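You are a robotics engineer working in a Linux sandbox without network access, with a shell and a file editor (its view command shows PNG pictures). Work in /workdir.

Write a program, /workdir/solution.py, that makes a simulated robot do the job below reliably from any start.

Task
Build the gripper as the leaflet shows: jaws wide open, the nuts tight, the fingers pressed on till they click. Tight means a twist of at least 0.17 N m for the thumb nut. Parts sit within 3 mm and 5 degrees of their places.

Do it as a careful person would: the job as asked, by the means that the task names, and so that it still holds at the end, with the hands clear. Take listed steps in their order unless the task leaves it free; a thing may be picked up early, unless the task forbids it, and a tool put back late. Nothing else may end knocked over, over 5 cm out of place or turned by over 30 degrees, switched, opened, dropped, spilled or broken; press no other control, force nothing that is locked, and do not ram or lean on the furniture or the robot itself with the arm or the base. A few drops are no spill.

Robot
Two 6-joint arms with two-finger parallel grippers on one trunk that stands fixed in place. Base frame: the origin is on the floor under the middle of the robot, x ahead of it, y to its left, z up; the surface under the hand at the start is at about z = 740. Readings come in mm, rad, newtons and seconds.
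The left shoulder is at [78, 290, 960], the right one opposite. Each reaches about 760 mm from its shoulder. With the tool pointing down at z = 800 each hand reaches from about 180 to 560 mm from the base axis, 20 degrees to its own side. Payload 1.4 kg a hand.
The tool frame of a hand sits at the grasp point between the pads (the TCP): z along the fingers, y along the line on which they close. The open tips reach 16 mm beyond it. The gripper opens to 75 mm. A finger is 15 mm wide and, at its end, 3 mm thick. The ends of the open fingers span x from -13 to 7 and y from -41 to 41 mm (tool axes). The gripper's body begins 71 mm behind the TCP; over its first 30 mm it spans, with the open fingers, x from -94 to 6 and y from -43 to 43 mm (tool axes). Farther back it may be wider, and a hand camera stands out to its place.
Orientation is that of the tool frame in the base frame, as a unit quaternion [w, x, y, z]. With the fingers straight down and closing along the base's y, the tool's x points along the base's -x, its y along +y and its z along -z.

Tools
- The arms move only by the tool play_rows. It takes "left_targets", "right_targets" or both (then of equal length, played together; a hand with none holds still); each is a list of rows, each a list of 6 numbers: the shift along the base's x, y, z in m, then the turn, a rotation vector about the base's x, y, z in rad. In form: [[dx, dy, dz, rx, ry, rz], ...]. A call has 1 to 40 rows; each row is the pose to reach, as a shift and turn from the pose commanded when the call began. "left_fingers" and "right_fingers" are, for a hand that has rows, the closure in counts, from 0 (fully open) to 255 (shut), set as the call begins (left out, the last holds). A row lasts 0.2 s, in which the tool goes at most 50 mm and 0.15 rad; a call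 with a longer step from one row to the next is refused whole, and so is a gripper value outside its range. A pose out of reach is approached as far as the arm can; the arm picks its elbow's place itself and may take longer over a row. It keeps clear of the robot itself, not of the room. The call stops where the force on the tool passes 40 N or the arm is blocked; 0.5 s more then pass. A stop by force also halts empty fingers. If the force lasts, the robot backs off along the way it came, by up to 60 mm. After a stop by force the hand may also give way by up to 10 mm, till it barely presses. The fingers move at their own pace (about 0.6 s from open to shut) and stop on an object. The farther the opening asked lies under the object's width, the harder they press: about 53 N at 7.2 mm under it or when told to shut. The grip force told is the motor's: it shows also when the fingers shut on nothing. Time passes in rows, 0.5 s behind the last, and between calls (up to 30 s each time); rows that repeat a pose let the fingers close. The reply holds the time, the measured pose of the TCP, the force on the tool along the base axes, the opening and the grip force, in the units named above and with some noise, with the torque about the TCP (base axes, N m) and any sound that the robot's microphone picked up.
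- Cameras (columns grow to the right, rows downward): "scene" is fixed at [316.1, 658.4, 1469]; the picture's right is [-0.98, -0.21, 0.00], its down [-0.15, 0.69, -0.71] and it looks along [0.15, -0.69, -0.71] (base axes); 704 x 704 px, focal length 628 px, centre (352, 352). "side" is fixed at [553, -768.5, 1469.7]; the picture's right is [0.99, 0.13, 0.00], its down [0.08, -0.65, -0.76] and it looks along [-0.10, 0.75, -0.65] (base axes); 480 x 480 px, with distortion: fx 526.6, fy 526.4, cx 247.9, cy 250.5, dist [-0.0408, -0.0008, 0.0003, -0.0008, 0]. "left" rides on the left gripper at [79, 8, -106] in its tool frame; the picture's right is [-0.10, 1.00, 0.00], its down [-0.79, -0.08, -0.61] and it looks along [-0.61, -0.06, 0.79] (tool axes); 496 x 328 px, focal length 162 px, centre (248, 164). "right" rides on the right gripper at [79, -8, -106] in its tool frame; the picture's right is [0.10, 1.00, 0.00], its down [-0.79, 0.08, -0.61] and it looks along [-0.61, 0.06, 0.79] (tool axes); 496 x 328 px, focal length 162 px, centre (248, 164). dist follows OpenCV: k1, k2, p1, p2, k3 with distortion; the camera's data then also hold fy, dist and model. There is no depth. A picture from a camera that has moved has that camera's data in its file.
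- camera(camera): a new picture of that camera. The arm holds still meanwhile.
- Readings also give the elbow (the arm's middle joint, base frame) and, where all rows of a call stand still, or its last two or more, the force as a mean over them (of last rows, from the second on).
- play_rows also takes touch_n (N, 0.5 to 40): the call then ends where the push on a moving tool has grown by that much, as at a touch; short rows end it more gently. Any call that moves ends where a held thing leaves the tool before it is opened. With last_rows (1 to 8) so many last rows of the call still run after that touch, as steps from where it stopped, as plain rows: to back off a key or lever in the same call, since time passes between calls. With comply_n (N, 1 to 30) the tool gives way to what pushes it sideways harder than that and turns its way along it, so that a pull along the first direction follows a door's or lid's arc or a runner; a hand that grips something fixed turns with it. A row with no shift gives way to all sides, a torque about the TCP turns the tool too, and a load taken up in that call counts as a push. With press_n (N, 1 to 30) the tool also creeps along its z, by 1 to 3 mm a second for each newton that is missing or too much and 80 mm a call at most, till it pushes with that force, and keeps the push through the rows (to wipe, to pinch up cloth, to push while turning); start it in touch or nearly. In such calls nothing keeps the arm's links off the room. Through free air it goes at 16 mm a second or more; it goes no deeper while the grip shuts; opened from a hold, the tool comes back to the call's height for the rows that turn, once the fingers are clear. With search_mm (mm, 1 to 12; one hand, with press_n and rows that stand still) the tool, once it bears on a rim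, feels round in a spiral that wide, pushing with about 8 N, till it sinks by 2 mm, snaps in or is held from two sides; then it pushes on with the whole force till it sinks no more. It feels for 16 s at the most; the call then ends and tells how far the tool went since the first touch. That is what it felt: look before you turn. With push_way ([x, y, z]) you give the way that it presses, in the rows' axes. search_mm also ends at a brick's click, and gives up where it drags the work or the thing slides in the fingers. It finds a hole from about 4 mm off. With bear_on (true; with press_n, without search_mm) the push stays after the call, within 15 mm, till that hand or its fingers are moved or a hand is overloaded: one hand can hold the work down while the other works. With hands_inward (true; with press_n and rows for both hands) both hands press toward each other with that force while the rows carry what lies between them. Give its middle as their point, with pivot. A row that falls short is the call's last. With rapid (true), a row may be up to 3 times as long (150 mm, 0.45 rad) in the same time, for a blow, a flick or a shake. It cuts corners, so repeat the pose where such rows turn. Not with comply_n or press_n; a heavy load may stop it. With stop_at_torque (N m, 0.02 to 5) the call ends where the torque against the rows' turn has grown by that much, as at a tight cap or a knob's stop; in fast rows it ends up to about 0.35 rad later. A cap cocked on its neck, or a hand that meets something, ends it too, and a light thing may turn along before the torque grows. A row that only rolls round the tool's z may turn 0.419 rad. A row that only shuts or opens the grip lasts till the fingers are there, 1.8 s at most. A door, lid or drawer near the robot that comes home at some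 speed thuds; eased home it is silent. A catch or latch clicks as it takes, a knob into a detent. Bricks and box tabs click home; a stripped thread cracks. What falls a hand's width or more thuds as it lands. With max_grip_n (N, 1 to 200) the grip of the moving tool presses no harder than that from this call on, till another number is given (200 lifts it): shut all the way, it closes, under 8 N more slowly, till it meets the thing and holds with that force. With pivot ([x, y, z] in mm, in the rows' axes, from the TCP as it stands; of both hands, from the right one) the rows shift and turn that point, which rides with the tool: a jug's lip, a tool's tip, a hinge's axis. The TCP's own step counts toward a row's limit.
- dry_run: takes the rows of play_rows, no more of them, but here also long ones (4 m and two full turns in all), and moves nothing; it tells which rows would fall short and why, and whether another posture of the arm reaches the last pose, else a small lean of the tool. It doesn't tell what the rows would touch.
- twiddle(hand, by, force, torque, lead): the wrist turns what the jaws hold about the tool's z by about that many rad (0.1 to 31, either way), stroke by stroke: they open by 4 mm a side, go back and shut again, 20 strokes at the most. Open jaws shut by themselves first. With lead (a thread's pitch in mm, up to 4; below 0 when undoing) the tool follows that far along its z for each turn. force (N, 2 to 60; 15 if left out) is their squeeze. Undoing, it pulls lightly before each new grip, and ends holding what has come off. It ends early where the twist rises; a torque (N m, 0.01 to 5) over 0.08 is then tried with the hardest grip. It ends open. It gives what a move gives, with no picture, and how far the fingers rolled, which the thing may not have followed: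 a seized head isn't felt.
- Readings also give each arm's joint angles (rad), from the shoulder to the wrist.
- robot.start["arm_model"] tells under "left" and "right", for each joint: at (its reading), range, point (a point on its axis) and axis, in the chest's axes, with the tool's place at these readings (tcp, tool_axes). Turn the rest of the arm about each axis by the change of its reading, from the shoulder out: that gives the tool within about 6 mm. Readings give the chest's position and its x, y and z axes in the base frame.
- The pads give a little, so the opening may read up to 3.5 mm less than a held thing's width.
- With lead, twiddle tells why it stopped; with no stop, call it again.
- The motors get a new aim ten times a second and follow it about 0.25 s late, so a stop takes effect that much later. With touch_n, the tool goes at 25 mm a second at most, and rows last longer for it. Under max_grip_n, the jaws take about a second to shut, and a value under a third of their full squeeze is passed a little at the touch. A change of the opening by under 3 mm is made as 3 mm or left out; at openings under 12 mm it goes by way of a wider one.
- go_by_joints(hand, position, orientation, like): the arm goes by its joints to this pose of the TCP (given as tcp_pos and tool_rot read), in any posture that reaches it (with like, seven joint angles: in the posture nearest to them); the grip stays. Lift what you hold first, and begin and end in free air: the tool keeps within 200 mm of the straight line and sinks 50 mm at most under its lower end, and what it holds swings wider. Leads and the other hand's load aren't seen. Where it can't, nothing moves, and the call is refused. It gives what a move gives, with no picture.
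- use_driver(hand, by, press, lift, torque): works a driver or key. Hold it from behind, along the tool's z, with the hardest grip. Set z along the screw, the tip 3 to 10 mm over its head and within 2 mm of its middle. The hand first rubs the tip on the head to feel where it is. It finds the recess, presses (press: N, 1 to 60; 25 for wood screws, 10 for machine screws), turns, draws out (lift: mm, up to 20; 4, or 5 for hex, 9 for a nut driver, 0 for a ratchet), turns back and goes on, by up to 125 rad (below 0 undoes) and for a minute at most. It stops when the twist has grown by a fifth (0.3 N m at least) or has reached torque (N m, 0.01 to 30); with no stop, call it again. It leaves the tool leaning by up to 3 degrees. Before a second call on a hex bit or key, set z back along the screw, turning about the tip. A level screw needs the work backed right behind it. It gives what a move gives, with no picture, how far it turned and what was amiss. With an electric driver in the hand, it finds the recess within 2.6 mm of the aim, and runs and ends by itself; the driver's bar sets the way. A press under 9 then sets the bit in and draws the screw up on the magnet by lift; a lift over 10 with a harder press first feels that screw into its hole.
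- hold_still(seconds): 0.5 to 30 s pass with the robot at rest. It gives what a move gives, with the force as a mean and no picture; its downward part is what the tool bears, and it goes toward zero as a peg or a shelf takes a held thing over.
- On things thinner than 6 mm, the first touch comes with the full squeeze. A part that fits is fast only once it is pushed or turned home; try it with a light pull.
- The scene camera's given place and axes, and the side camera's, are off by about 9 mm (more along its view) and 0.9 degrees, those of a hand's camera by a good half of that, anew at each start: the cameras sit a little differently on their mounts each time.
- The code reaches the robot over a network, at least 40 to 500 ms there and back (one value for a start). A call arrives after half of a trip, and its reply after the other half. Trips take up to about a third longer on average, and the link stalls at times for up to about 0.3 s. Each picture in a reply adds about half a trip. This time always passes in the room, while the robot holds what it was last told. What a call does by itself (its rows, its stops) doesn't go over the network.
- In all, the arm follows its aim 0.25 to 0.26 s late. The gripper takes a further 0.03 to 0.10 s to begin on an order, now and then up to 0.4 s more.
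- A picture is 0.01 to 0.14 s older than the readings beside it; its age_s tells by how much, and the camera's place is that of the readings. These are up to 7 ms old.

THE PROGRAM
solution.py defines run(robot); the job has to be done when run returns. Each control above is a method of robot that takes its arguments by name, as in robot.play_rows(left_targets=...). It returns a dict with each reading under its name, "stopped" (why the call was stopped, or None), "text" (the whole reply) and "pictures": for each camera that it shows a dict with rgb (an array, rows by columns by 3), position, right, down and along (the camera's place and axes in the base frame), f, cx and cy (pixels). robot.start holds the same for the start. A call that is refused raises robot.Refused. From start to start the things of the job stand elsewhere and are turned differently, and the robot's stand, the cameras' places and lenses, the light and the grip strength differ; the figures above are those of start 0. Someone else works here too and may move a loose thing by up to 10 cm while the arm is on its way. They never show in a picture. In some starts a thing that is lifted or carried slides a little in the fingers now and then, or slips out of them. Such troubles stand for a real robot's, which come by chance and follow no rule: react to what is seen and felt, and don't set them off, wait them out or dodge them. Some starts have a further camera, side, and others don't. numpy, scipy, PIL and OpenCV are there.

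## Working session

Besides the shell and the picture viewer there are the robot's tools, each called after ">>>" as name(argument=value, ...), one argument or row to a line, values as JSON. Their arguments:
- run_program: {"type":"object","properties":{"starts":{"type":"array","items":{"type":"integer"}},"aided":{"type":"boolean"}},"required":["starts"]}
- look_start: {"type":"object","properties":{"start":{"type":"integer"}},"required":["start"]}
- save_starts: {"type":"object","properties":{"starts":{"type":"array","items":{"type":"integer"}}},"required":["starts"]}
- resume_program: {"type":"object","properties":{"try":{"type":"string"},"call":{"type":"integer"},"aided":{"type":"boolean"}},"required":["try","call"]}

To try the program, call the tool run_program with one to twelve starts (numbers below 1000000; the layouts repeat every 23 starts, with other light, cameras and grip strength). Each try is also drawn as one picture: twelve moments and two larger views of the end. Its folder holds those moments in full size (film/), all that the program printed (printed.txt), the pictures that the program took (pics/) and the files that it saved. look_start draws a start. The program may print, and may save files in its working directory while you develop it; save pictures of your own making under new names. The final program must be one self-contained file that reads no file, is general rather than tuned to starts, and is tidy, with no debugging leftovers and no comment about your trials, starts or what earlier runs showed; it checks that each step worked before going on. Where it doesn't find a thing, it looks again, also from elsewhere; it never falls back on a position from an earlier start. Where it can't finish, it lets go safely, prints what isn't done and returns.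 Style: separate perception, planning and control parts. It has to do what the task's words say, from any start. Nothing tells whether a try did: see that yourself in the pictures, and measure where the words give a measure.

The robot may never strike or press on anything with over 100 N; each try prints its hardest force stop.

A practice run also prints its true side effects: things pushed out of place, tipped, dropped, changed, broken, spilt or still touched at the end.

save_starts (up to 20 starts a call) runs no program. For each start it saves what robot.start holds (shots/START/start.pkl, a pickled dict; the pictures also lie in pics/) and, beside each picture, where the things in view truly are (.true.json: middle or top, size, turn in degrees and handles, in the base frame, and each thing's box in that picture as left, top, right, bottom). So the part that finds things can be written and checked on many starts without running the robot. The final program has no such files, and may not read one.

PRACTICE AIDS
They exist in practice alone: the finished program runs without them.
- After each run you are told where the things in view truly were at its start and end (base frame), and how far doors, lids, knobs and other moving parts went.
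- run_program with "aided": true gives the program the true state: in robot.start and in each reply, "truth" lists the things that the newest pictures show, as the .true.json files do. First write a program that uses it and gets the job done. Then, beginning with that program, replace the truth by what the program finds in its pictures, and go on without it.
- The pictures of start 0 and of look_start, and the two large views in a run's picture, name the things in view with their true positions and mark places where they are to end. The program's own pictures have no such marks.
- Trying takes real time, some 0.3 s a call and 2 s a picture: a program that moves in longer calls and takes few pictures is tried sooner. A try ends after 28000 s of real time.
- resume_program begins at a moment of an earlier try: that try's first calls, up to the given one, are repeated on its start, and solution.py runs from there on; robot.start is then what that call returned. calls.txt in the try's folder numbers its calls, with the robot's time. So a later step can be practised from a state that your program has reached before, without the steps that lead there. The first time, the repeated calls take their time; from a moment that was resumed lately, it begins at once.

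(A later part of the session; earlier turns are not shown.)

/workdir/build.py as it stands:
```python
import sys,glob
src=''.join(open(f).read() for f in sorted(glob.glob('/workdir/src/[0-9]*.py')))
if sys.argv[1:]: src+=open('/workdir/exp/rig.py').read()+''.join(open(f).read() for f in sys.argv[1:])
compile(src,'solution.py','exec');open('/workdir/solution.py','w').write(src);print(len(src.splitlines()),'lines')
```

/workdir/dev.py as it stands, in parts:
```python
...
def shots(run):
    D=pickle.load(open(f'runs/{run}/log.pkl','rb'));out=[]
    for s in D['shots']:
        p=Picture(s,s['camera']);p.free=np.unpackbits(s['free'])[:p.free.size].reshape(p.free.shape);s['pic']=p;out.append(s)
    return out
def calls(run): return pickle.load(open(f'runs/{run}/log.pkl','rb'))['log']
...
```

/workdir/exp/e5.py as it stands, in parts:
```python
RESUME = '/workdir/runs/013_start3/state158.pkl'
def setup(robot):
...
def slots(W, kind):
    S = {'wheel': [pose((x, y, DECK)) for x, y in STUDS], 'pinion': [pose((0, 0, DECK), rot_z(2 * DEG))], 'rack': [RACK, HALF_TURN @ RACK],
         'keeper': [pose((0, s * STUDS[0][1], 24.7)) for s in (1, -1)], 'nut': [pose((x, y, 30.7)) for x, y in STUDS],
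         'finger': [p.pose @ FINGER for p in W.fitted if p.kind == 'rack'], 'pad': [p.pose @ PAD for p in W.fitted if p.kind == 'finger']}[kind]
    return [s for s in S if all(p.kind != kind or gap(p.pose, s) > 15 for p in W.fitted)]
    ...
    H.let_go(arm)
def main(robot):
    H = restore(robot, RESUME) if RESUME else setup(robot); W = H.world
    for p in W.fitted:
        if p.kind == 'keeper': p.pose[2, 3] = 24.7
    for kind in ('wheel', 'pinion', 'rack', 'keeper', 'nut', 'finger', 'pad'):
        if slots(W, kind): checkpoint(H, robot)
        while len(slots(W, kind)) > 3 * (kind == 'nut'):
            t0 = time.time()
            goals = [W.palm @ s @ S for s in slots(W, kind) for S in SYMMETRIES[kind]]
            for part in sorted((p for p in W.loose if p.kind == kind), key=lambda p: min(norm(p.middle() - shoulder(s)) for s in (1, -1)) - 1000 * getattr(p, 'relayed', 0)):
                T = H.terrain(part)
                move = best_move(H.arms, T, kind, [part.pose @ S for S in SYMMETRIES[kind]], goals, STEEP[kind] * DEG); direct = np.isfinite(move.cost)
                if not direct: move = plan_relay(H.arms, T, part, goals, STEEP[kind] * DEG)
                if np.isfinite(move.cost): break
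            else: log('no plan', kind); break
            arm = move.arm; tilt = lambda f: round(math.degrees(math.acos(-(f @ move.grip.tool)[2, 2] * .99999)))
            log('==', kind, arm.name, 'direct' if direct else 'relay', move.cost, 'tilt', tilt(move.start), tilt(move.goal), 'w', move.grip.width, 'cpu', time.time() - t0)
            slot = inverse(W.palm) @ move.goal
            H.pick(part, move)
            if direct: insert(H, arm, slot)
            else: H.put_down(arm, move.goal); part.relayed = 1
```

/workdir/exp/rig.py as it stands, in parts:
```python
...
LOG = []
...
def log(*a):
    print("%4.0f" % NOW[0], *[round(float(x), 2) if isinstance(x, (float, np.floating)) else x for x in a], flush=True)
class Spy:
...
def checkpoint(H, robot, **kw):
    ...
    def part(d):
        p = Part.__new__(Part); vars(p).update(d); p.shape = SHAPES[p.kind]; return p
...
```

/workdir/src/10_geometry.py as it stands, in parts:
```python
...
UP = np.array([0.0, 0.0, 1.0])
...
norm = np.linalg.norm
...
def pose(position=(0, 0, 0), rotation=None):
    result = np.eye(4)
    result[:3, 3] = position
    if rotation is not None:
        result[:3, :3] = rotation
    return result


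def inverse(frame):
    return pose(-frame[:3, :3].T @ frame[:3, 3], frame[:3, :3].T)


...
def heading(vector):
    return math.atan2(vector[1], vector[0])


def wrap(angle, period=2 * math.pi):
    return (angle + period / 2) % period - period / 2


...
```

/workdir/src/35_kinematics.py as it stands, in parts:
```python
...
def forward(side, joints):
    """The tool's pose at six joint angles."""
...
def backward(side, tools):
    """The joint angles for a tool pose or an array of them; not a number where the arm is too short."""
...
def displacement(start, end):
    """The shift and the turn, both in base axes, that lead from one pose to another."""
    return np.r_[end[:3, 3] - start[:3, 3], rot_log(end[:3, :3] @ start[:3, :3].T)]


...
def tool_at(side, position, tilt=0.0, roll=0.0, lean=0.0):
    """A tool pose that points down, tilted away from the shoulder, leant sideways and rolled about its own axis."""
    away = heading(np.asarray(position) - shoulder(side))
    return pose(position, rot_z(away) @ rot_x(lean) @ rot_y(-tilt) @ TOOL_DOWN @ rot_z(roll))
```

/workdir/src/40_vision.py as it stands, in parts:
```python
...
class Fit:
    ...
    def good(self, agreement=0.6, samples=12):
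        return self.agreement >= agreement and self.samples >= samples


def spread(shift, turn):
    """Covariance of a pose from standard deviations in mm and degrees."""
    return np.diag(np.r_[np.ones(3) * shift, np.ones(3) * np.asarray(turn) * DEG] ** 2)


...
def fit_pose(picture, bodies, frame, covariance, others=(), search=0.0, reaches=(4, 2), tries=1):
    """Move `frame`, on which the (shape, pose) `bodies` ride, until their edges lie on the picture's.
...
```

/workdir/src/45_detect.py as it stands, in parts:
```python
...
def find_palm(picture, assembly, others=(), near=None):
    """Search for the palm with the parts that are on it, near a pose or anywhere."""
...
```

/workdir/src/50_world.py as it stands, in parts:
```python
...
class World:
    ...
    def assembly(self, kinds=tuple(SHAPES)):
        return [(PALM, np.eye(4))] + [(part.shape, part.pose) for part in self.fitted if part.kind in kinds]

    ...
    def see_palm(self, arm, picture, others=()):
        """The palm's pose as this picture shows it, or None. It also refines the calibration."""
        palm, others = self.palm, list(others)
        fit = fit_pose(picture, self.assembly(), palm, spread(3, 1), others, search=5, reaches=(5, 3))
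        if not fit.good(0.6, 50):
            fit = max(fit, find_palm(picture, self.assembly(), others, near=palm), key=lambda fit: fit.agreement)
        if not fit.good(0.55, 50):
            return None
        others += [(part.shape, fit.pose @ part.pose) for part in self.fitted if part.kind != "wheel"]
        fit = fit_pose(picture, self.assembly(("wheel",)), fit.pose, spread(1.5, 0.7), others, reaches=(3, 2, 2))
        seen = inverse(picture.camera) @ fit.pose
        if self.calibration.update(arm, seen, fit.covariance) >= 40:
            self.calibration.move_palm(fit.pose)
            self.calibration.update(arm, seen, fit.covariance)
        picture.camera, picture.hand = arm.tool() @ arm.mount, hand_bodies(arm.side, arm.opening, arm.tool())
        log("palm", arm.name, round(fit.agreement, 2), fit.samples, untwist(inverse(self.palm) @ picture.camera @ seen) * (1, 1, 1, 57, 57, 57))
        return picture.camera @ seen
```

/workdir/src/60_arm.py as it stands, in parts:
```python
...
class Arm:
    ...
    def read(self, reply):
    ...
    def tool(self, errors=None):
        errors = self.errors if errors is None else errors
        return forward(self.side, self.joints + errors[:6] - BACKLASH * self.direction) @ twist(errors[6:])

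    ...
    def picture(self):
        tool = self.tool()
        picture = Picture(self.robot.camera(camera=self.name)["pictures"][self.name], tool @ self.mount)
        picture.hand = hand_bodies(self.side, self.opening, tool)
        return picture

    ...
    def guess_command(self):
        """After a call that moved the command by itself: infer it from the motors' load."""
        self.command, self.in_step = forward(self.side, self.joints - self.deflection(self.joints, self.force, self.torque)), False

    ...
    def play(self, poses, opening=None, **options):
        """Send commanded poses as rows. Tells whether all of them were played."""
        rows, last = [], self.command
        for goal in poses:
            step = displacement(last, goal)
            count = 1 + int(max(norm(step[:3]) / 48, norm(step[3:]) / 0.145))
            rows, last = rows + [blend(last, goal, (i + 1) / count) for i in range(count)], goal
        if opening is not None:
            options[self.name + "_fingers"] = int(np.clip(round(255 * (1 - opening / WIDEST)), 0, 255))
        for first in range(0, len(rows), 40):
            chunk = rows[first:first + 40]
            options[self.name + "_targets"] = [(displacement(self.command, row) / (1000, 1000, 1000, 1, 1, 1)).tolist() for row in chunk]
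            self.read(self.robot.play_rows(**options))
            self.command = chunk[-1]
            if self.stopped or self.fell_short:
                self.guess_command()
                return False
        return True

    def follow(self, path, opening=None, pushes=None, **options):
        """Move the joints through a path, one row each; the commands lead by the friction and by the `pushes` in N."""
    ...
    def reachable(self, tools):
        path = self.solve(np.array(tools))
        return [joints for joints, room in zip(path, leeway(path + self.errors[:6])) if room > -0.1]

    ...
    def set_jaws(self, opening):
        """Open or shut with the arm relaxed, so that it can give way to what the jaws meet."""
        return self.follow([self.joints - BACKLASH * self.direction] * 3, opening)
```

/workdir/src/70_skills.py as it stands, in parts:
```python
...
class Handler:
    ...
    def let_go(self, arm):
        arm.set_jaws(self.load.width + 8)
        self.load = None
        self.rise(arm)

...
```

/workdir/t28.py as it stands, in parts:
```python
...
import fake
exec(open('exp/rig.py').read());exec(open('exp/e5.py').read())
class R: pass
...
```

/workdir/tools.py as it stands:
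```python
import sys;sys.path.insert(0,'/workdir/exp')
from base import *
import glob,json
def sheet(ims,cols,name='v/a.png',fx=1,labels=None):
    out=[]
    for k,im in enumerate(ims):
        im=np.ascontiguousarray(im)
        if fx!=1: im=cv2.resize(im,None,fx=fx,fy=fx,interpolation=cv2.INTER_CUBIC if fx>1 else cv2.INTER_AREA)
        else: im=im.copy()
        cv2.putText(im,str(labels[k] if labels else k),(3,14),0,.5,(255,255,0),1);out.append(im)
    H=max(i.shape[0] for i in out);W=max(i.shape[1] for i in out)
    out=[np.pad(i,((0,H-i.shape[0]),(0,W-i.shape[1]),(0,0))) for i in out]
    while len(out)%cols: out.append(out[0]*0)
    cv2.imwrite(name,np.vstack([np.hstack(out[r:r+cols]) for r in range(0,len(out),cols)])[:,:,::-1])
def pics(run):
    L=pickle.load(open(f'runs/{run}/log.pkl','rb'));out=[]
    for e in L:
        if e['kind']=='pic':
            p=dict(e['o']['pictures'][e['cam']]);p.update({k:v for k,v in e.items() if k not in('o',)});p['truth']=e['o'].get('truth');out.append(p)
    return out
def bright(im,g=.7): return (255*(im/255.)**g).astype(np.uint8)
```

>>> resume_program(
  try="013_start3",
  call=158,
  aided=true,
)

```text
start 3: the program ran to its end; ended at 680 s after 57 calls; force stops 0; side effects: gr finger0 is still touched; picture: runs/014_start3/film.png
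truly, at the start (base frame, mm): gripper palm middle [346.0, 68.0, 760.0], turned 115.0 degrees; pinion middle [686.0, -38.0, 746.0], turned 114.0 degrees; toothed rack middle [620.0, 256.0, 757.0], turned 32.0 degrees; finger pad middle [468.0, 259.0, 753.0], turned 78.0 degrees; keeper strip middle [506.0, -174.0, 752.0], turned -102.0 degrees; toothed rack middle [386.0, 435.0, 757.0], turned -172.0 degrees; finger pad middle [579.0, 27.0, 753.0], turned -158.0 degrees; keeper strip middle [566.0, -187.0, 752.0], turned -102.0 degrees; guide wheel middle [364.0, -98.0, 746.0], turned -42.0 degrees; guide wheel middle [483.0, -6.0, 746.0], turned 60.0 degrees; guide wheel middle [672.0, -197.0, 746.0], turned -150.0 degrees; guide wheel middle [537.0, -56.0, 746.0], turned -101.0 degrees; gripper finger middle [539.0, 130.0, 750.0], turned 27.0 degrees; gripper finger middle [681.0, 36.0, 750.0], turned -164.0 degrees; thumb nut middle [628.0, -380.0, 747.0], turned 79.0 degrees; thumb nut middle [255.0, -152.0, 747.0], turned 79.0 degrees
truly, at the end (base frame, mm): gripper palm middle [348.0, 75.0, 760.0], turned 113.0 degrees; pinion middle [348.0, 76.0, 758.0], turned -144.0 degrees; toothed rack middle [323.0, 72.0, 769.0], turned -68.0 degrees; finger pad middle [468.0, 259.0, 753.0], turned 78.0 degrees; keeper strip middle [305.0, 57.0, 768.0], turned -66.0 degrees; toothed rack middle [370.0, 87.0, 769.0], turned 114.0 degrees; finger pad middle [579.0, 27.0, 753.0], turned -158.0 degrees; keeper strip middle [390.0, 94.0, 768.0], turned -66.0 degrees; guide wheel middle [401.0, 69.0, 758.0], turned -148.0 degrees; guide wheel middle [379.0, 119.0, 758.0], turned -27.0 degrees; gripper finger middle [383.0, 24.0, 826.0], turned 115.0 degrees; gripper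 finger middle [681.0, 36.0, 750.0], turned -164.0 degrees; thumb nut middle [628.0, -380.0, 747.0], turned 79.0 degrees; thumb nut middle [294.0, 82.0, 780.0], turned -63.0 degrees; thumb nut middle [269.0, -76.0, 747.0], turned 144.0 degrees; thumb nut middle [495.0, -383.0, 747.0], turned -124.0 degrees
0.03  0.05 -0.04] 34.6 -1.78
 507 shut 22.6 [ 0.9   0.27  1.56  1.48 -0.9   3.07]
 507 checkpoint 186
 538 call 187 twiddle {'fingers rolled': 6.004, 'strokes': 4}
 538 twiddle 6 [   6.29   -2.93    0.34    1.5     0.48 -155.48] [1.51 1.99 0.41] [-0.02  0.    0.02] 36.9 0.84
 604 STOP twiddle the grip shut on nothing
 604 call 189 twiddle {'fingers rolled': 7.156, 'strokes': 4}
 604 twiddle 12 [ 16.71  -5.04  10.37   0.58  -1.71 -27.89] [ 1.97  2.15 -0.11] [ 0.08 -0.04 -0.14] 33.3 -1.22
 608 checkpoint 192
 608 == finger left relay 8.52 tilt 35 55 w 16 cpu 0.52
 622 hover [ 0.82  0.84  1.09  0.57 -0.1   0.04] [-0.48 -2.3  -5.52  5.53 10.03 -1.44]
 622 part finger 0.9 205 [-2.65 -1.12 -0.38  0.08  0.11 -0.03]
 626 landed [ 2.58 -5.41 -4.06] [-2.   0.6  0.4]
 629 landed [ 0.92 -3.02 -2.66] [-2.7 -1.1  0.7]
 633 landed [ 2.98 -5.32 -4.63] [-2.3 -0.7  1.5]
 636 landed [ 0.59 -2.4  -2.53] [-3.2 -0.7  1.8]
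 638 closed 15.1 16 [-1.49  0.    2.37  0.    0.33  0.  ]
 647 hover [-0.99  0.6  -0.89  0.43  0.2  -0.17] [-0.78 -0.15 -1.85  9.77 -1.18  2.19]
 647 load 0.86 169 [ 2.09 -0.08  1.85  0.16 -0.03 -0.3 ]
 651 put [ 4.76 -8.1   1.95 -1.73 -1.36 -0.06]
 654 == finger right direct 0.11 tilt 5 5 w 20 cpu 0.02
 668 hover [ 1.8   0.3  -0.07 -0.06 -0.04 -0.05] [-0.79  5.91 -9.67  3.56 -1.24  0.04]
 668 part finger 0.99 136 [-5.83 -1.6  -1.72  0.15  0.34  0.13]
 671 landed [ 0.8   0.4  -0.02] [ 0.5 -0.5  0.3]
 673 closed 19.2 20 [-0.44  0.    0.47  0.   -0.    0.  ]
 679 hover [ 0.2  -0.48 -0.47 -0.19 -0.    0.05] [-0.1   2.4  -2.44  2.33 -2.3  -1.21]
 679 load 0.87 137 [ 0.36  0.21  0.17 -0.24 -0.46  0.2 ]
Traceback (most recent call last):
  File "solution.py", line 1449, in run
    try: main(Spy(robot))
         ~~~~^^^^^^^^^^^^
  File "solution.py", line 1523, in main
    if direct: insert(H, arm, slot)
               ~~~~~~^^^^^^^^^^^^^^
  File "solution.py", line 1472, in insert
    palm, picture = H.see_both(arm); slot = see_host(H, palm, picture, kind, slot)
                    ~~~~~~~~~~^^^^^
  File "solution.py", line 1347, in see_both
    keep("both", picture, arm=arm.name, bodies=[("palm", palm), (load.part.kind, arm.tool() @ load.pose)] + [(p.kind, palm @ p.pose) for p in self.world.fitted])
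                                                                                                                      ~~~~~^~~~~~~~
ValueError: matmul: Input operand 0 does not have enough dimensions (has 0, gufunc core with signature (n?,k),(k,m?)->(n?,m?) requires 1)
```

```bash
cd /workdir && cut -c1-200 runs/014_start3/printed.txt | sed -n '3,42p'; python3 - <<'E'
from dev import *
S=shots('014_start3')
ims=[]
for s in S:
    if s['tag']=='tw' or (s['tag']=='both' and s['bodies'][1][0]=='nut'):
        ims.append(cv2.resize(bright(s['pic'].rgb[60:190,170:320]),None,fx=2.6,fy=2.6,interpolation=cv2.INTER_CUBIC))
sheet(ims,4)
E
```

```text
 427 hover [-0.69 -1.24 -2.27 -0.37  0.36  0.17] [-0.81  9.79  0.33 -1.11 -0.76 -3.83]
 427 part nut 0.89 90 [-11.48  -0.42  -1.45   0.04  -0.04   0.  ]
 431 touch 0.27
 431 landed [ 2.06  1.97 -0.  ] [ 0.8 -0.2 11.3]
 433 closed 22.6 24 [-1.83  0.    0.76  0.   -0.78  0.  ]
 434 load 0.73 56 [-0.93 -0.01  0.05 -0.03 -0.32 -0.  ]
 441 hover [-1.47 -0.01 -0.2   0.08  0.3  -0.11] [ 1.   -1.15  1.85  0.43  5.4   2.98]
 441 palm right 0.64 227 [ 0.68 -0.74  0.12  0.01 -0.02  0.16]
 441 load 0.73 56 [-0.64 -0.02 -0.04 -0.04  0.38  0.  ]
 452 peck [ 0.44  1.34  4.66 -0.11  0.21 -0.11] [-1.4 -1.2  6. ]
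 454 seated [ 0.65  1.57  4.16 -0.1   0.2  -0.08] [-1.54 -1.24  9.62]
 454 checkpoint 168
 458 spin 1.6 [  1.06   1.69   3.64   0.57   0.18 -90.87] [ 0.3 -2.2  6.2] [-0.09  0.24  0.04] 22.4 -0.2
 462 spin 1.6 [  0.14   0.89   3.53  -0.22   1.04 176.65] [1.5 2.3 3.3] [-0.02  0.01  0.08] 22.4 1.28
 470 spin -3.2 [ 0.55  0.55  4.1   0.34 -0.27  0.64] [ 1.7  3.3 -1.3] [-0.02  0.03 -0.05] 34.3 -1.73
 472 shut 22.6 [ 0.64  0.85  3.62  0.43 -0.22  0.94]
 476 spin 1.6 [  1.11   2.04   1.64   0.78  -0.49 -89.71] [-1.  -1.2  5.5] [-0.11  0.16  0.03] 22.6 -0.22
 479 spin 1.6 [  0.34   1.     1.41   0.47   2.05 177.67] [1.3 3.  4.3] [-0.19  0.01  0.08] 22.6 1.27
 488 spin -3.2 [ 1.82  1.59  2.51  0.97 -0.48  1.69] [ 0.7  2.6 -0.9] [ 0.    0.04 -0.03] 34.6 -1.75
 489 shut 22.6 [ 2.04  1.93  2.12  1.04 -0.45  2.01]
 493 spin 1.6 [  2.39   0.76  -0.05   0.74  -1.32 -88.64] [-0.8 -0.5  5.5] [-0.04  0.23  0.05] 22.6 -0.24
 497 spin 1.6 [ -0.7   -0.2    0.14   1.71   2.38 179.01] [1.1 0.6 4.1] [ 0.25 -0.12  0.05] 22.6 1.25
 505 spin -3.2 [ 0.64 -1.51  1.89  1.21 -1.09  2.64] [ 1.7  2.7 -1. ] [ 0.03  0.05 -0.04] 34.6 -1.78
 507 shut 22.6 [ 0.9   0.27  1.56  1.48 -0.9   3.07]
 507 checkpoint 186
 538 call 187 twiddle {'fingers rolled': 6.004, 'strokes': 4}
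 538 twiddle 6 [   6.29   -2.93    0.34    1.5     0.48 -155.48] [1.51 1.99 0.41] [-0.02  0.    0.02] 36.9 0.84
 604 STOP twiddle the grip shut on nothing
 604 call 189 twiddle {'fingers rolled': 7.156, 'strokes': 4}
 604 twiddle 12 [ 16.71  -5.04  10.37   0.58  -1.71 -27.89] [ 1.97  2.15 -0.11] [ 0.08 -0.04 -0.14] 33.3 -1.22
 608 checkpoint 192
 608 == finger left relay 8.52 tilt 35 55 w 16 cpu 0.52
 622 hover [ 0.82  0.84  1.09  0.57 -0.1   0.04] [-0.48 -2.3  -5.52  5.53 10.03 -1.44]
 622 part finger 0.9 205 [-2.65 -1.12 -0.38  0.08  0.11 -0.03]
 626 landed [ 2.58 -5.41 -4.06] [-2.   0.6  0.4]
 629 landed [ 0.92 -3.02 -2.66] [-2.7 -1.1  0.7]
 633 landed [ 2.98 -5.32 -4.63] [-2.3 -0.7  1.5]
 636 landed [ 0.59 -2.4  -2.53] [-3.2 -0.7  1.8]
 638 closed 15.1 16 [-1.49  0.    2.37  0.    0.33  0.  ]
 647 hover [-0.99  0.6  -0.89  0.43  0.2  -0.17] [-0.78 -0.15 -1.85  9.77 -1.18  2.19]
```

View /workdir/v/a.png

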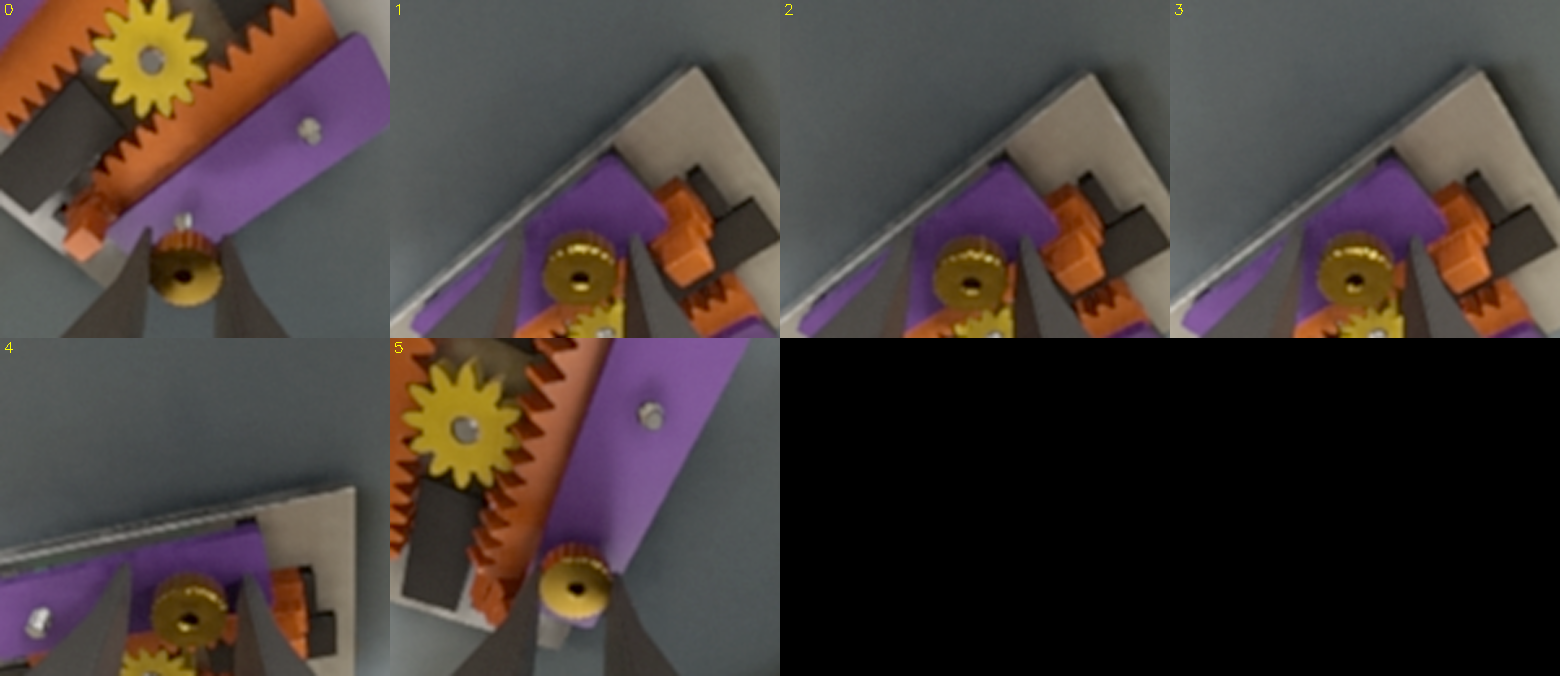

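```bash
cd /workdir && python3 - <<'E' | cut -c1-200
from dev import *
L=calls('014_start3')
for c in L:
    t=c['o'].get('truth')
    if t and c['name']=='camera':
        print(c['n'],round(c['o'].get('time_s',0)),[(x['centre'],x['yaw'],x.get('foot_top_z'),x['tilt']) for x in t if x['name']=='thumb nut' and x['centre'][2]>760],[(x['centre'],x['yaw']) for x in t if x['name']=='gripper palm'])
E
grep -n "truth\|went\|turned" runs/014_start3/*.txt | head -3 | cut -c1-200; ls runs/014_start3
```

```text
160 0 [] [([346.0, 68.0, 760.0], 115.0)]
164 0 [([253.0, -150.0, 801.0], 79.0, [794.0, 809.0], 3)] [([346.0, 68.0, 760.0], 115.0)]
166 0 [([291.0, 72.0, 797.0], 175.0, [789.0, 804.0], 3)] [([346.0, 68.0, 760.0], 115.0)]
172 0 [([293.0, 73.0, 783.0], -7.0, [776.0, 790.0], 0)] [([346.0, 68.0, 760.0], 115.0)]
178 0 [([293.0, 73.0, 783.0], 172.0, [776.0, 790.0], 0)] [([346.0, 68.0, 760.0], 115.0)]
184 0 [([293.0, 73.0, 782.0], -9.0, [775.0, 789.0], 0)] [([346.0, 68.0, 760.0], 115.0)]
188 0 [([294.0, 80.0, 781.0], 10.0, [774.0, 788.0], 0)] [([347.0, 72.0, 760.0], 112.0)]
190 0 [([294.0, 81.0, 780.0], -62.0, [773.0, 787.0], 0)] [([347.0, 75.0, 760.0], 114.0)]
196 0 [([294.0, 82.0, 780.0], -63.0, [773.0, 787.0], 0)] [([348.0, 75.0, 760.0], 113.0)]
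204 0 [([294.0, 82.0, 780.0], -63.0, [773.0, 787.0], 0)] [([348.0, 75.0, 760.0], 113.0)]
210 0 [([294.0, 82.0, 780.0], -63.0, [773.0, 787.0], 0)] [([348.0, 75.0, 760.0], 113.0)]
215 0 [([294.0, 82.0, 780.0], -63.0, [773.0, 787.0], 0)] [([348.0, 75.0, 760.0], 113.0)]
calls.txt
film
film.png
log.pkl
pics
printed.txt
solution.py
state158.pkl
state168.pkl
state186.pkl
state192.pkl
```

```bash
cd /workdir && python3 - <<'E'
s=open('src/60_arm.py').read()
s=s.replace('''        rows, last = [], self.command
''','''        rows, last, pace = [], self.command, 3 if options.get("rapid") else 1
''').replace("count = 1 + int(max(norm(step[:3]) / 48, norm(step[3:]) / 0.145))","count = 1 + int(max(norm(step[:3]) / 48, norm(step[3:]) / 0.145) / pace)")
open('src/60_arm.py','w').write(s)
s=open('src/50_world.py').read()
old=s[s.index("        palm, others = self.palm"):s.index("        seen = inverse(picture.camera)")]
new='''        def hidden_by(frame, firm):
            return list(others) + [(part.shape, frame @ part.pose) for part in self.fitted if part.kind not in firm]

        palm, firm = self.palm, ("wheel", "keeper")
        fit = fit_pose(picture, self.assembly(firm), palm, spread(3, 1), hidden_by(palm, firm), search=10, reaches=(5, 3, 2), tries=2)
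        if not fit.good(0.72, 50):
            found = find_palm(picture, self.assembly(), others, near=palm).pose
            fit = max(fit, fit_pose(picture, self.assembly(firm), found, spread(3, 1), hidden_by(found, firm)), key=lambda fit: fit.agreement)
        if not fit.good(0.62, 50):
            return None
        log("coarse", fit.agreement)
        fit = fit_pose(picture, self.assembly(firm[:1]), fit.pose, spread(1.5, 0.7), hidden_by(fit.pose, firm[:1]), reaches=(2, 2))
'''
s=s.replace(old,new);open('src/50_world.py','w').write(s)
s=open('exp/e5.py').read()
s=s.replace("RESUME = '/workdir/runs/013_start3/state158.pkl'","RESUME = '/workdir/runs/014_start3/state186.pkl'")
s=s.replace("def main(robot):","""def nut_test(H):
    W = H.world; arm = H.arms[1]; U = (1, 1, 1, 57, 57, 57); part = H.load.part
    c = (arm.tool() @ H.load.pose)[:3, 3]; slot = min(slots(W, 'nut'), key=lambda s: norm((W.palm @ s)[:2, 3] - c[:2]))
    c = (W.palm @ slot)[:3, 3]; height = [4.7]
    def at(roll, z): return tool_at(arm.side, c + UP * (z + 15.6 + 2.5), 0, roll) @ pose((1.5, 0, 0))
    def truth():
        arm.picture(); return [(x['centre'], x['yaw']) for x in H.robot.truth if x['name'] == 'gripper palm' or x['name'] == 'thumb nut' and x['centre'][2] > 760]
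    def stroke(a, b, grip, push=0, step=.135):
        rolls = np.r_[[a] * 5, np.linspace(a, b, 2 + int((b - a) / step))[1:], b, b]
        path = arm.reachable([at(r, max(0, height[0] - (r - a) / 6.28)) for r in rolls]); height[0] -= (b - a) / 6.28
        arm.follow(path, 0, pushes=[0] * 5 + [push] * (len(path) - 5), max_grip_n=grip)
        log('fwd', b, displacement(at(b, max(0, height[0])), arm.tool()) * U, arm.force, arm.torque, 'lag', 1000 * (backward(arm.side, arm.command) - arm.joints)[5], arm.opening, H.robot and LOG[-1]['o']['right_finger_force'])
    def back(b, a):
        path = arm.reachable([at(r, max(0, height[0])) for r in np.r_[[b] * 3, np.linspace(b, a, 10)[1:], a]])
        arm.follow(path, 36, rapid=True); log('back', displacement(at(a, max(0, height[0])), arm.tool()) * U, truth())
    back(-1.8, -1.8); hits = 0
    for i in range(12):
        stroke(-1.8, 1.8, 15); hit = abs(arm.torque[2]) > .16; back(1.8, -1.8)
        hits += hit
        if hits == 2: break
    checkpoint(H, H.robot)
    for grip in (25, 200):
        a = -1.8
        for i in range(6): stroke(a, a + .04, grip, 6, .02); a += .04
        back(a, -1.8)
    part.pose = slot; W.fitted.append(part); H.load.width = 26; H.let_go(arm)
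def main(robot):""")
s=s.replace("    for p in W.fitted:\n        if p.kind == 'keeper'","    if H.load: nut_test(H)\n    for p in W.fitted:\n        if p.kind == 'keeper'")
open('exp/e5.py','w').write(s)
E
python3 build.py exp/e5.py
```

```text
1555 lines
```

>>> resume_program(
  try="014_start3",
  call=186,
  aided=true,
)

```text
start 3: the program ran to its end; ended at 775 s after 77 calls; force stops 0; side effects: gr finger0 is still touched; picture: runs/015_start3/film.png
truly, at the start (base frame, mm): gripper palm middle [346.0, 68.0, 760.0], turned 115.0 degrees; pinion middle [686.0, -38.0, 746.0], turned 114.0 degrees; toothed rack middle [620.0, 256.0, 757.0], turned 32.0 degrees; finger pad middle [468.0, 259.0, 753.0], turned 78.0 degrees; keeper strip middle [506.0, -174.0, 752.0], turned -102.0 degrees; toothed rack middle [386.0, 435.0, 757.0], turned -172.0 degrees; finger pad middle [579.0, 27.0, 753.0], turned -158.0 degrees; keeper strip middle [566.0, -187.0, 752.0], turned -102.0 degrees; guide wheel middle [364.0, -98.0, 746.0], turned -42.0 degrees; guide wheel middle [483.0, -6.0, 746.0], turned 60.0 degrees; guide wheel middle [672.0, -197.0, 746.0], turned -150.0 degrees; guide wheel middle [537.0, -56.0, 746.0], turned -101.0 degrees; gripper finger middle [539.0, 130.0, 750.0], turned 27.0 degrees; gripper finger middle [681.0, 36.0, 750.0], turned -164.0 degrees; thumb nut middle [628.0, -380.0, 747.0], turned 79.0 degrees; thumb nut middle [255.0, -152.0, 747.0], turned 79.0 degrees
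truly, at the end (base frame, mm): gripper palm middle [221.0, 117.0, 760.0], turned -106.0 degrees; pinion middle [221.0, 117.0, 758.0], turned -18.0 degrees; toothed rack middle [242.0, 101.0, 769.0], turned 74.0 degrees; finger pad middle [468.0, 259.0, 753.0], turned 78.0 degrees; keeper strip middle [265.0, 104.0, 768.0], turned 74.0 degrees; toothed rack middle [198.0, 125.0, 769.0], turned -106.0 degrees; finger pad middle [579.0, 27.0, 753.0], turned -158.0 degrees; keeper strip middle [177.0, 130.0, 768.0], turned 74.0 degrees; gripper finger middle [381.0, 23.0, 825.0], turned 114.0 degrees; gripper finger middle [681.0, 36.0, 750.0], turned -164.0 degrees; thumb nut middle [628.0, -380.0, 747.0], turned 79.0 degrees; thumb nut middle [258.0, 78.0, 778.0], turned -41.0 degrees; thumb nut middle [269.0, -76.0, 747.0], turned 144.0 degrees; thumb nut middle [495.0, -383.0, 747.0], turned -124.0 degrees; strip rest middle [536.0, -181.0, 744.0], turned -102.0 degrees; leaflet middle [829.0, 0.0, 873.0], turned -90.0 degrees
] [0.04 0.06 0.04] lag -3.69 0.0 46.1
 692 fwd -1.68 [-11.43 -12.07  -6.18  -3.2    2.21  -0.6 ] [-0.52 -2.43  6.07] [ 0.06  0.05 -0.02] lag -5.83 0.0 46.3
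 695 fwd -1.64 [ -9.79 -14.08  -8.42  -3.64   1.6   -0.6 ] [-0.11 -1.43  3.95] [ 0.03  0.08 -0.01] lag -5.77 0.0 46.2
 698 fwd -1.6 [-10.82  -9.56  -5.28  -2.62   2.25  -0.38] [-0.25 -2.46  5.46] [ 0.05  0.09 -0.02] lag -1.09 0.0 46.4
 701 fwd -1.56 [-10.64 -14.87  -8.61  -3.96   1.74  -0.7 ] [ 0.24 -1.47  3.65] [0.04 0.09 0.01] lag -8.33 0.0 45.8
 705 back [-7.29 -8.5   0.23 -2.06  0.86 -0.77] [([221.0, 117.0, 760.0], -106.0), ([258.0, 78.0, 778.0], -41.0)]
 709 checkpoint 242
 709 checkpoint 242
 709 == finger left relay 8.52 tilt 35 55 w 16 cpu 0.34
 727 hover [ 1.84  1.81 -0.29  0.56 -0.56 -0.12] [ 1.5   0.63 -5.67 -2.06 10.13  4.42]
 727 part finger 0.89 201 [-3.02 -0.94  0.3   0.01  0.08 -0.08]
 731 landed [ 0.62 -2.12 -1.85] [-4.  -0.3  1.5]
 733 closed 15.1 16 [-1.33  0.    1.63  0.    0.3   0.  ]
 742 hover [-0.56  1.27 -2.81  0.53  0.2  -0.4 ] [ 1.51  3.45  0.67  3.89 -5.69  6.96]
 742 load 0.92 167 [ 1.29  0.26  1.47 -0.15 -0.15  0.44]
 746 put [ 7.12 -9.64  2.19 -2.16 -1.54 -0.2 ]
 749 == finger right direct 0.11 tilt 5 5 w 20 cpu 0.01
 763 hover [ 1.37 -0.79  0.53 -0.03  0.01 -0.24] [-3.34  2.58 -6.7   4.47 -0.4   0.79]
 763 part finger 0.98 132 [-5.24 -2.66 -1.95  0.15  0.27  0.2 ]
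 767 landed [-0.45 -0.44  1.2 ] [ 0.4 -0.1  1.1]
 768 closed 19.2 20 [ 0.27  0.   -0.58  0.   -0.12  0.  ]
 774 hover [-1.1  -1.32 -2.09 -0.33  0.29  0.01] [-0.15  3.26  3.06  1.29 -0.62 -0.3 ]
 774 load 0.8 138 [-0.65  0.13  0.43 -0.1  -0.9   0.18]
Traceback (most recent call last):
  File "solution.py", line 1453, in run
    try: main(Spy(robot))
         ~~~~^^^^^^^^^^^^
  File "solution.py", line 1554, in main
    if direct: insert(H, arm, slot)
               ~~~~~~^^^^^^^^^^^^^^
  File "solution.py", line 1476, in insert
    palm, picture = H.see_both(arm); slot = see_host(H, palm, picture, kind, slot)
                    ~~~~~~~~~~^^^^^
  File "solution.py", line 1351, in see_both
    keep("both", picture, arm=arm.name, bodies=[("palm", palm), (load.part.kind, arm.tool() @ load.pose)] + [(p.kind, palm @ p.pose) for p in self.world.fitted])
                                                                                                                      ~~~~~^~~~~~~~
ValueError: matmul: Input operand 0 does not have enough dimensions (has 0, gufunc core with signature (n?,k),(k,m?)->(n?,m?) requires 1)
```

```bash
cd /workdir && cut -c1-175 runs/015_start3/printed.txt | sed -n '1,36p'
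```

```text
 510 back [-0.18  3.37  3.08  0.62 -0.16  0.05] [([346.0, 68.0, 760.0], 115.0), ([293.0, 73.0, 782.0], -8.0)]
 519 fwd 1.8 [-0.72  2.45  1.35  0.38 -0.18  0.59] [ 1.71  2.76 -0.67] [ 0.08 -0.02  0.03] lag 16.98 22.9 13.8
 523 back [-0.87 -0.1   2.09  0.25 -0.24 -0.94] [([346.0, 68.0, 760.0], 115.0), ([293.0, 73.0, 782.0], 161.0)]
 532 fwd 1.8 [ 0.02  1.12 -0.55  0.03 -0.26  0.57] [ 1.52  2.5  -1.38] [ 0.08 -0.01  0.02] lag 18.05 23.1 13.2
 536 back [-0.67  0.5   2.25  0.34 -0.16 -1.08] [([346.0, 68.0, 760.0], 115.0), ([293.0, 73.0, 781.0], -32.0)]
 545 fwd 1.8 [-0.86  1.66  0.46  0.13  0.15  0.67] [ 1.44  2.14 -0.76] [ 0.14 -0.06  0.05] lag 20.11 22.9 9.6
 549 back [-0.67  0.49  2.37  0.14 -0.03 -0.87] [([346.0, 68.0, 760.0], 115.0), ([293.0, 73.0, 780.0], 134.0)]
 558 fwd 1.8 [-1.18  2.14 -1.54  0.18  0.2   0.94] [ 1.31  2.69 -2.25] [ 0.12 -0.09  0.07] lag 24.13 23.1 15.9
 562 back [ 1.09  2.36  1.61  0.6  -0.29 -0.17] [([346.0, 68.0, 760.0], 115.0), ([293.0, 73.0, 780.0], -62.0)]
 571 fwd 1.8 [-0.7   1.21 -1.29  0.05 -0.06  0.7 ] [ 1.74  2.43 -1.56] [ 0.08 -0.01  0.04] lag 19.99 22.9 9.5
 574 back [-0.51  4.57  6.29  1.72  0.12 -3.83] [([298.0, 118.0, 760.0], -147.0), ([301.0, 64.0, 779.0], -165.0)]
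 578 STOP play_rows stopped in row 11 (right hand): the held thing left the tool; the commanded pose is now the measured one
 578 call 204 play_rows {'stopped in row 11 (right hand)': 'the held thing left the tool; the commanded pose is now the measured one'}
 578 fwd 1.8 [  0.48   3.77   2.86   0.67  -1.63 171.43] [-1.7 -1.4  0.9] [0.01 0.04 0.01] lag -8.7 0.0 1.1
 583 back [-13.04  -5.84   0.22  -1.87   1.41  -1.25] [([243.0, 131.0, 760.0], -90.0), ([290.0, 104.0, 779.0], 179.0)]
 592 fwd 1.8 [-8.29 -7.75  0.28  2.32 -2.2   0.15] [ 1.97  2.04 -0.72] [0.02 0.02 0.02] lag 6.1 0.0 0.1
 596 back [ 4.66  8.18  9.85  1.41 -2.3  -1.53] [([242.0, 129.0, 760.0], -91.0), ([287.0, 101.0, 779.0], 129.0)]
 604 fwd 1.8 [-8.3  -7.98 -0.54  2.1  -2.27  0.03] [ 1.81  2.15 -0.82] [0.01 0.03 0.03] lag 2.99 0.0 25.2
 608 back [ 2.62  9.88  9.12  1.64 -2.04 -1.48] [([240.0, 128.0, 760.0], -93.0), ([285.0, 99.0, 779.0], 41.0)]
 617 fwd 1.8 [-8.75 -6.87  0.74  2.26 -2.3   0.04] [ 1.82  2.44 -0.44] [0.   0.03 0.  ] lag 1.12 0.0 46.0
 620 back [ 1.04  6.87  6.97  0.69 -1.64 -1.45] [([238.0, 127.0, 760.0], -94.0), ([282.0, 96.0, 778.0], -109.0)]
 630 fwd 1.8 [-8.16 -7.09 -0.07  2.32 -2.38 -0.15] [ 2.11  2.03 -0.85] [0.01 0.   0.04] lag -0.92 0.0 19.0
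 633 back [-8.23 -7.41  3.03 -2.54 -0.23 -1.59] [([225.0, 125.0, 760.0], -101.0), ([266.0, 90.0, 778.0], 120.0)]
 642 fwd 1.8 [-7.87 -7.09 -0.55  2.23 -2.29 -0.08] [ 1.78  2.09 -0.66] [-0.04  0.05  0.  ] lag 1.02 0.0 33.8
 646 back [-11.87  -4.37   1.07  -1.6    0.84  -1.26] [([222.0, 122.0, 760.0], -103.0), ([261.0, 85.0, 778.0], 15.0)]
 655 fwd 1.8 [-7.42 -8.15  0.87  2.25 -2.18  0.03] [ 2.22  2.4  -0.96] [-0.01  0.02  0.04] lag 6.05 0.0 31.0
 658 back [-11.53   0.47   4.3   -0.3    0.89  -1.02] [([221.0, 117.0, 760.0], -106.0), ([258.0, 78.0, 778.0], -41.0)]
 658 checkpoint 224
 662 fwd -1.76 [-7.14 -6.78 -6.67 -2.51  0.54 -0.59] [-0.51 -1.5   5.07] [0.05 0.13 0.03] lag -11.01 0.0 30.2
 665 fwd -1.72 [-11.23  -9.35  -3.8   -2.76   1.76  -0.36] [-0.32 -1.38  6.13] [0.03 0.12 0.04] lag -5.67 0.0 30.7
 668 fwd -1.68 [-10.95 -13.76  -6.59  -4.18   1.65  -0.47] [-0.8  -2.32  5.28] [0.03 0.09 0.04] lag -7.77 0.0 30.3
 671 fwd -1.64 [-11.91 -10.26  -3.92  -2.88   2.04  -0.31] [-0.18 -0.9   6.18] [0.02 0.11 0.01] lag -3.77 0.0 30.1
 675 fwd -1.6 [-10.49 -12.45  -6.26  -3.66   1.73  -0.49] [-1.03 -2.11  5.  ] [0.03 0.09 0.02] lag -6.09 0.0 30.0
 678 fwd -1.56 [-10.31 -12.74  -7.06  -3.59   2.16  -0.44] [-0.77 -2.44  5.03] [0.05 0.07 0.01] lag -1.34 0.0 30.2
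 681 back [-5.9  -8.87  0.93 -2.61  0.35 -0.67] [([221.0, 117.0, 760.0], -106.0), ([258.0, 78.0, 778.0], -42.0)]
 685 fwd -1.76 [-11.28 -12.65  -6.26  -3.49   2.07  -0.72] [-0.63 -1.95  5.47] [0.01 0.1  0.01] lag -9.0 0.0 45.7
```

```bash
cd /workdir && python3 - <<'E'
s=open('src/60_arm.py').read()
s=s.replace('''            if self.stopped or self.fell_short:
                self.guess_command()
                return False''','''            if self.stopped or self.fell_short:
                if "commanded pose is now the measured one" in self.text:
                    self.command = forward(self.side, self.joints)
                else:
                    self.guess_command()
                return False''')
open('src/60_arm.py','w').write(s)
s=open('exp/e5.py').read()
old=s[s.index("    def at(roll, z)"):s.index("    part.pose = slot; W.fitted.append(part); H.load.width = 26")]
new='''    def at(roll, z): return tool_at(arm.side, c + UP * (z + 15.6 + 7), 0, roll) @ pose((1.0, 0, 0))
    def truth():
        arm.picture(); return [(x['centre'], x['yaw']) for x in H.robot.truth if x['name'] == 'gripper palm' or x['name'] == 'thumb nut' and x['centre'][2] > 760]
    def stroke(a, b, push=0, step=.135, wait=0, **kw):
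        rolls = np.r_[[a] * wait, np.linspace(a, b, 2 + int((b - a) / step))[1:], b, b]
        path = arm.reachable([at(r, max(0, height[0] - (r - a) / 6.28)) for r in rolls]); height[0] -= (b - a) / 6.28
        ok = arm.follow(path, 0, pushes=[0] * wait + [push] * (len(path) - wait), **kw)
        log('fwd', b, displacement(at(b, max(0, height[0])), arm.tool()) * U, arm.force, arm.torque, 'lag', 1000 * (backward(arm.side, arm.command) - arm.joints)[5], arm.opening)
        return ok
    def back(b, a):
        arm.set_jaws(31)
        path = arm.reachable([at(r, max(0, height[0])) for r in np.r_[np.linspace(b, a, 2 + int((b - a) / .25)), a]])
        arm.follow(path, rapid=True); log('back', displacement(at(a, max(0, height[0])), arm.tool()) * U, truth())
    def roll(): return -1.8 - heading((arm.tool() @ inverse(at(-1.8, 0)))[:, 0]) % -6.2832 if 0 else wrap(heading(at(0, 0)[:, 0]) - heading(arm.tool()[:, 0]))
    back(-1.8, -1.8)
    for i in range(12):
        if not stroke(-1.8, 1.8, 8, wait=4, stop_at_torque=.15): break
        back(1.8, -1.8)
    checkpoint(H, H.robot); log(roll(), truth()); back(roll(), -1.0); a = -1.0
    for push, n in ((15, 8), (25, 12)):
        for i in range(n):
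            stroke(a, a + .04, push, .02, wait=4 * (a == -1)); a += .04
            if i % 2: log(truth())
    back(a, a)
'''
s=s.replace(old,new)
open('exp/e5.py','w').write(s)
E
python3 build.py exp/e5.py
```

```text
1561 lines
```

>>> resume_program(
  try="014_start3",
  call=186,
  aided=true,
)

```text
start 3: the program ran to its end; ended at 722 s after 93 calls; force stops 2, the hardest at 40 N; side effects: none; picture: runs/016_start3/film.png
truly, at the start (base frame, mm): gripper palm middle [346.0, 68.0, 760.0], turned 115.0 degrees; pinion middle [686.0, -38.0, 746.0], turned 114.0 degrees; toothed rack middle [620.0, 256.0, 757.0], turned 32.0 degrees; finger pad middle [468.0, 259.0, 753.0], turned 78.0 degrees; keeper strip middle [506.0, -174.0, 752.0], turned -102.0 degrees; toothed rack middle [386.0, 435.0, 757.0], turned -172.0 degrees; finger pad middle [579.0, 27.0, 753.0], turned -158.0 degrees; keeper strip middle [566.0, -187.0, 752.0], turned -102.0 degrees; guide wheel middle [364.0, -98.0, 746.0], turned -42.0 degrees; guide wheel middle [483.0, -6.0, 746.0], turned 60.0 degrees; guide wheel middle [672.0, -197.0, 746.0], turned -150.0 degrees; guide wheel middle [537.0, -56.0, 746.0], turned -101.0 degrees; gripper finger middle [539.0, 130.0, 750.0], turned 27.0 degrees; gripper finger middle [681.0, 36.0, 750.0], turned -164.0 degrees; thumb nut middle [628.0, -380.0, 747.0], turned 79.0 degrees; thumb nut middle [255.0, -152.0, 747.0], turned 79.0 degrees
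truly, at the end (base frame, mm): gripper palm middle [346.0, 68.0, 760.0], turned 115.0 degrees; pinion middle [346.0, 68.0, 758.0], turned -153.0 degrees; toothed rack middle [320.0, 65.0, 769.0], turned -66.0 degrees; finger pad middle [351.0, 44.0, 805.0], turned 118.0 degrees; keeper strip middle [303.0, 49.0, 768.0], turned -65.0 degrees; toothed rack middle [359.0, 95.0, 777.0], turned 117.0 degrees; finger pad middle [579.0, 27.0, 753.0], turned -158.0 degrees; keeper strip middle [400.0, 93.0, 768.0], turned -55.0 degrees; guide wheel middle [377.0, 112.0, 758.0], turned -21.0 degrees; gripper finger middle [349.0, 40.0, 792.0], turned 117.0 degrees; gripper finger middle [681.0, 36.0, 750.0], turned -164.0 degrees; thumb nut middle [628.0, -380.0, 747.0], turned 79.0 degrees; thumb nut middle [293.0, 73.0, 782.0], turned -62.0 degrees; thumb nut middle [269.0, -76.0, 747.0], turned 144.0 degrees; thumb nut middle [495.0, -383.0, 747.0], turned -124.0 degrees; strip rest middle [536.0, -181.0, 744.0], turned -102.0 degrees
.19] [  5.99  22.84 -29.67   7.35   2.04   9.35]
 677 part pad 0.97 129 [-3.87  0.9  -0.39  0.1  -0.31 -1.11]
 681 call 264 play_rows {'stops so far': '2, the hardest at 40 N'}
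 681 touch -0.88
 681 landed [-2.94  3.07  0.02] [-1.4 -2.1  7.6]
 685 call 265 play_rows {'stops so far': '2, the hardest at 40 N'}
 685 touch -0.08
 685 landed [-2.75  2.94  0.02] [-0.9 -0.4  7.9]
 688 call 266 play_rows {'stops so far': '2, the hardest at 40 N'}
 688 touch -0.01
 688 landed [-3.16  2.43  0.02] [-0.7 -0.4  7.8]
 692 call 267 play_rows {'stops so far': '2, the hardest at 40 N'}
 692 touch 0.0
 692 landed [-2.35  2.76  0.02] [-1.2 -1.3  8.2]
 694 call 268 play_rows {'stops so far': '2, the hardest at 40 N'}
 694 closed 17.9 20 [6.62 0.   2.84 0.   0.54 0.  ]
 695 call 269 play_rows {'stops so far': '2, the hardest at 40 N'}
 700 call 270 play_rows {'stops so far': '2, the hardest at 40 N'}
 700 hover [ 3.41  2.26 -3.28 -0.08  0.05 -0.18] [ 9.42  9.66 -2.53 -7.34 -1.69 12.57]
 700 coarse 0.82
 700 palm left 0.74 192 [ 0.03  0.1  -0.37 -0.13  0.36 -0.41]
 700 load 0.34 59 [-0.73 -0.16 -0.03 -0.    0.04 -0.07]
 700 host finger 0.97 88 [ 0.17 -0.31  0.3   0.12 -0.01 -0.24]
 704 call 272 play_rows {'stops so far': '2, the hardest at 40 N'}
 704 peck [-0.27  2.94 18.09  1.79  0.39 -0.23] [-0.2 -1.2  5.1]
 707 call 273 play_rows {'stops so far': '2, the hardest at 40 N'}
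 707 seated [-3.84 20.51  3.26  6.92  1.88 -0.43] [-2.84 -1.92  8.3 ]
 709 call 274 play_rows {'stops so far': '2, the hardest at 40 N'}
 709 press 12 [-0.52 26.77 -1.6   8.82  1.02 -0.72] [-2.79 -1.68  7.87]
 712 call 275 play_rows {'stops so far': '2, the hardest at 40 N'}
 712 press 20 [ 10.48  24.84 -22.9    8.64  -1.7   -1.07] [-2.78 -0.99 10.85]
 715 call 276 play_rows {'stops so far': '2, the hardest at 40 N'}
 715 press 28 [ 12.49  24.38 -25.53   8.65  -2.2   -1.47] [-1.41 -1.35 26.15]
 719 call 277 play_rows {'stops so far': '2, the hardest at 40 N'}
 719 press 36 [ 16.86  25.69 -31.33   9.33  -3.29  -1.66] [-2.15 -1.33 32.36]
 720 STOP play_rows stopped in row 2 (left hand): the force on the tool passed its limit at 40 N (the readings are from after the stop); the commanded pose is now the measured one
 720 call 278 play_rows {'stops so far': '3, the hardest at 40 N', 'stopped in row 2 (left hand)': 'the force on the tool passed its limit at 40 N (the readings are from after the stop); the commanded pose is now the measured one'}
 722 call 279 play_rows {'stops so far': '3, the hardest at 40 N'}
```

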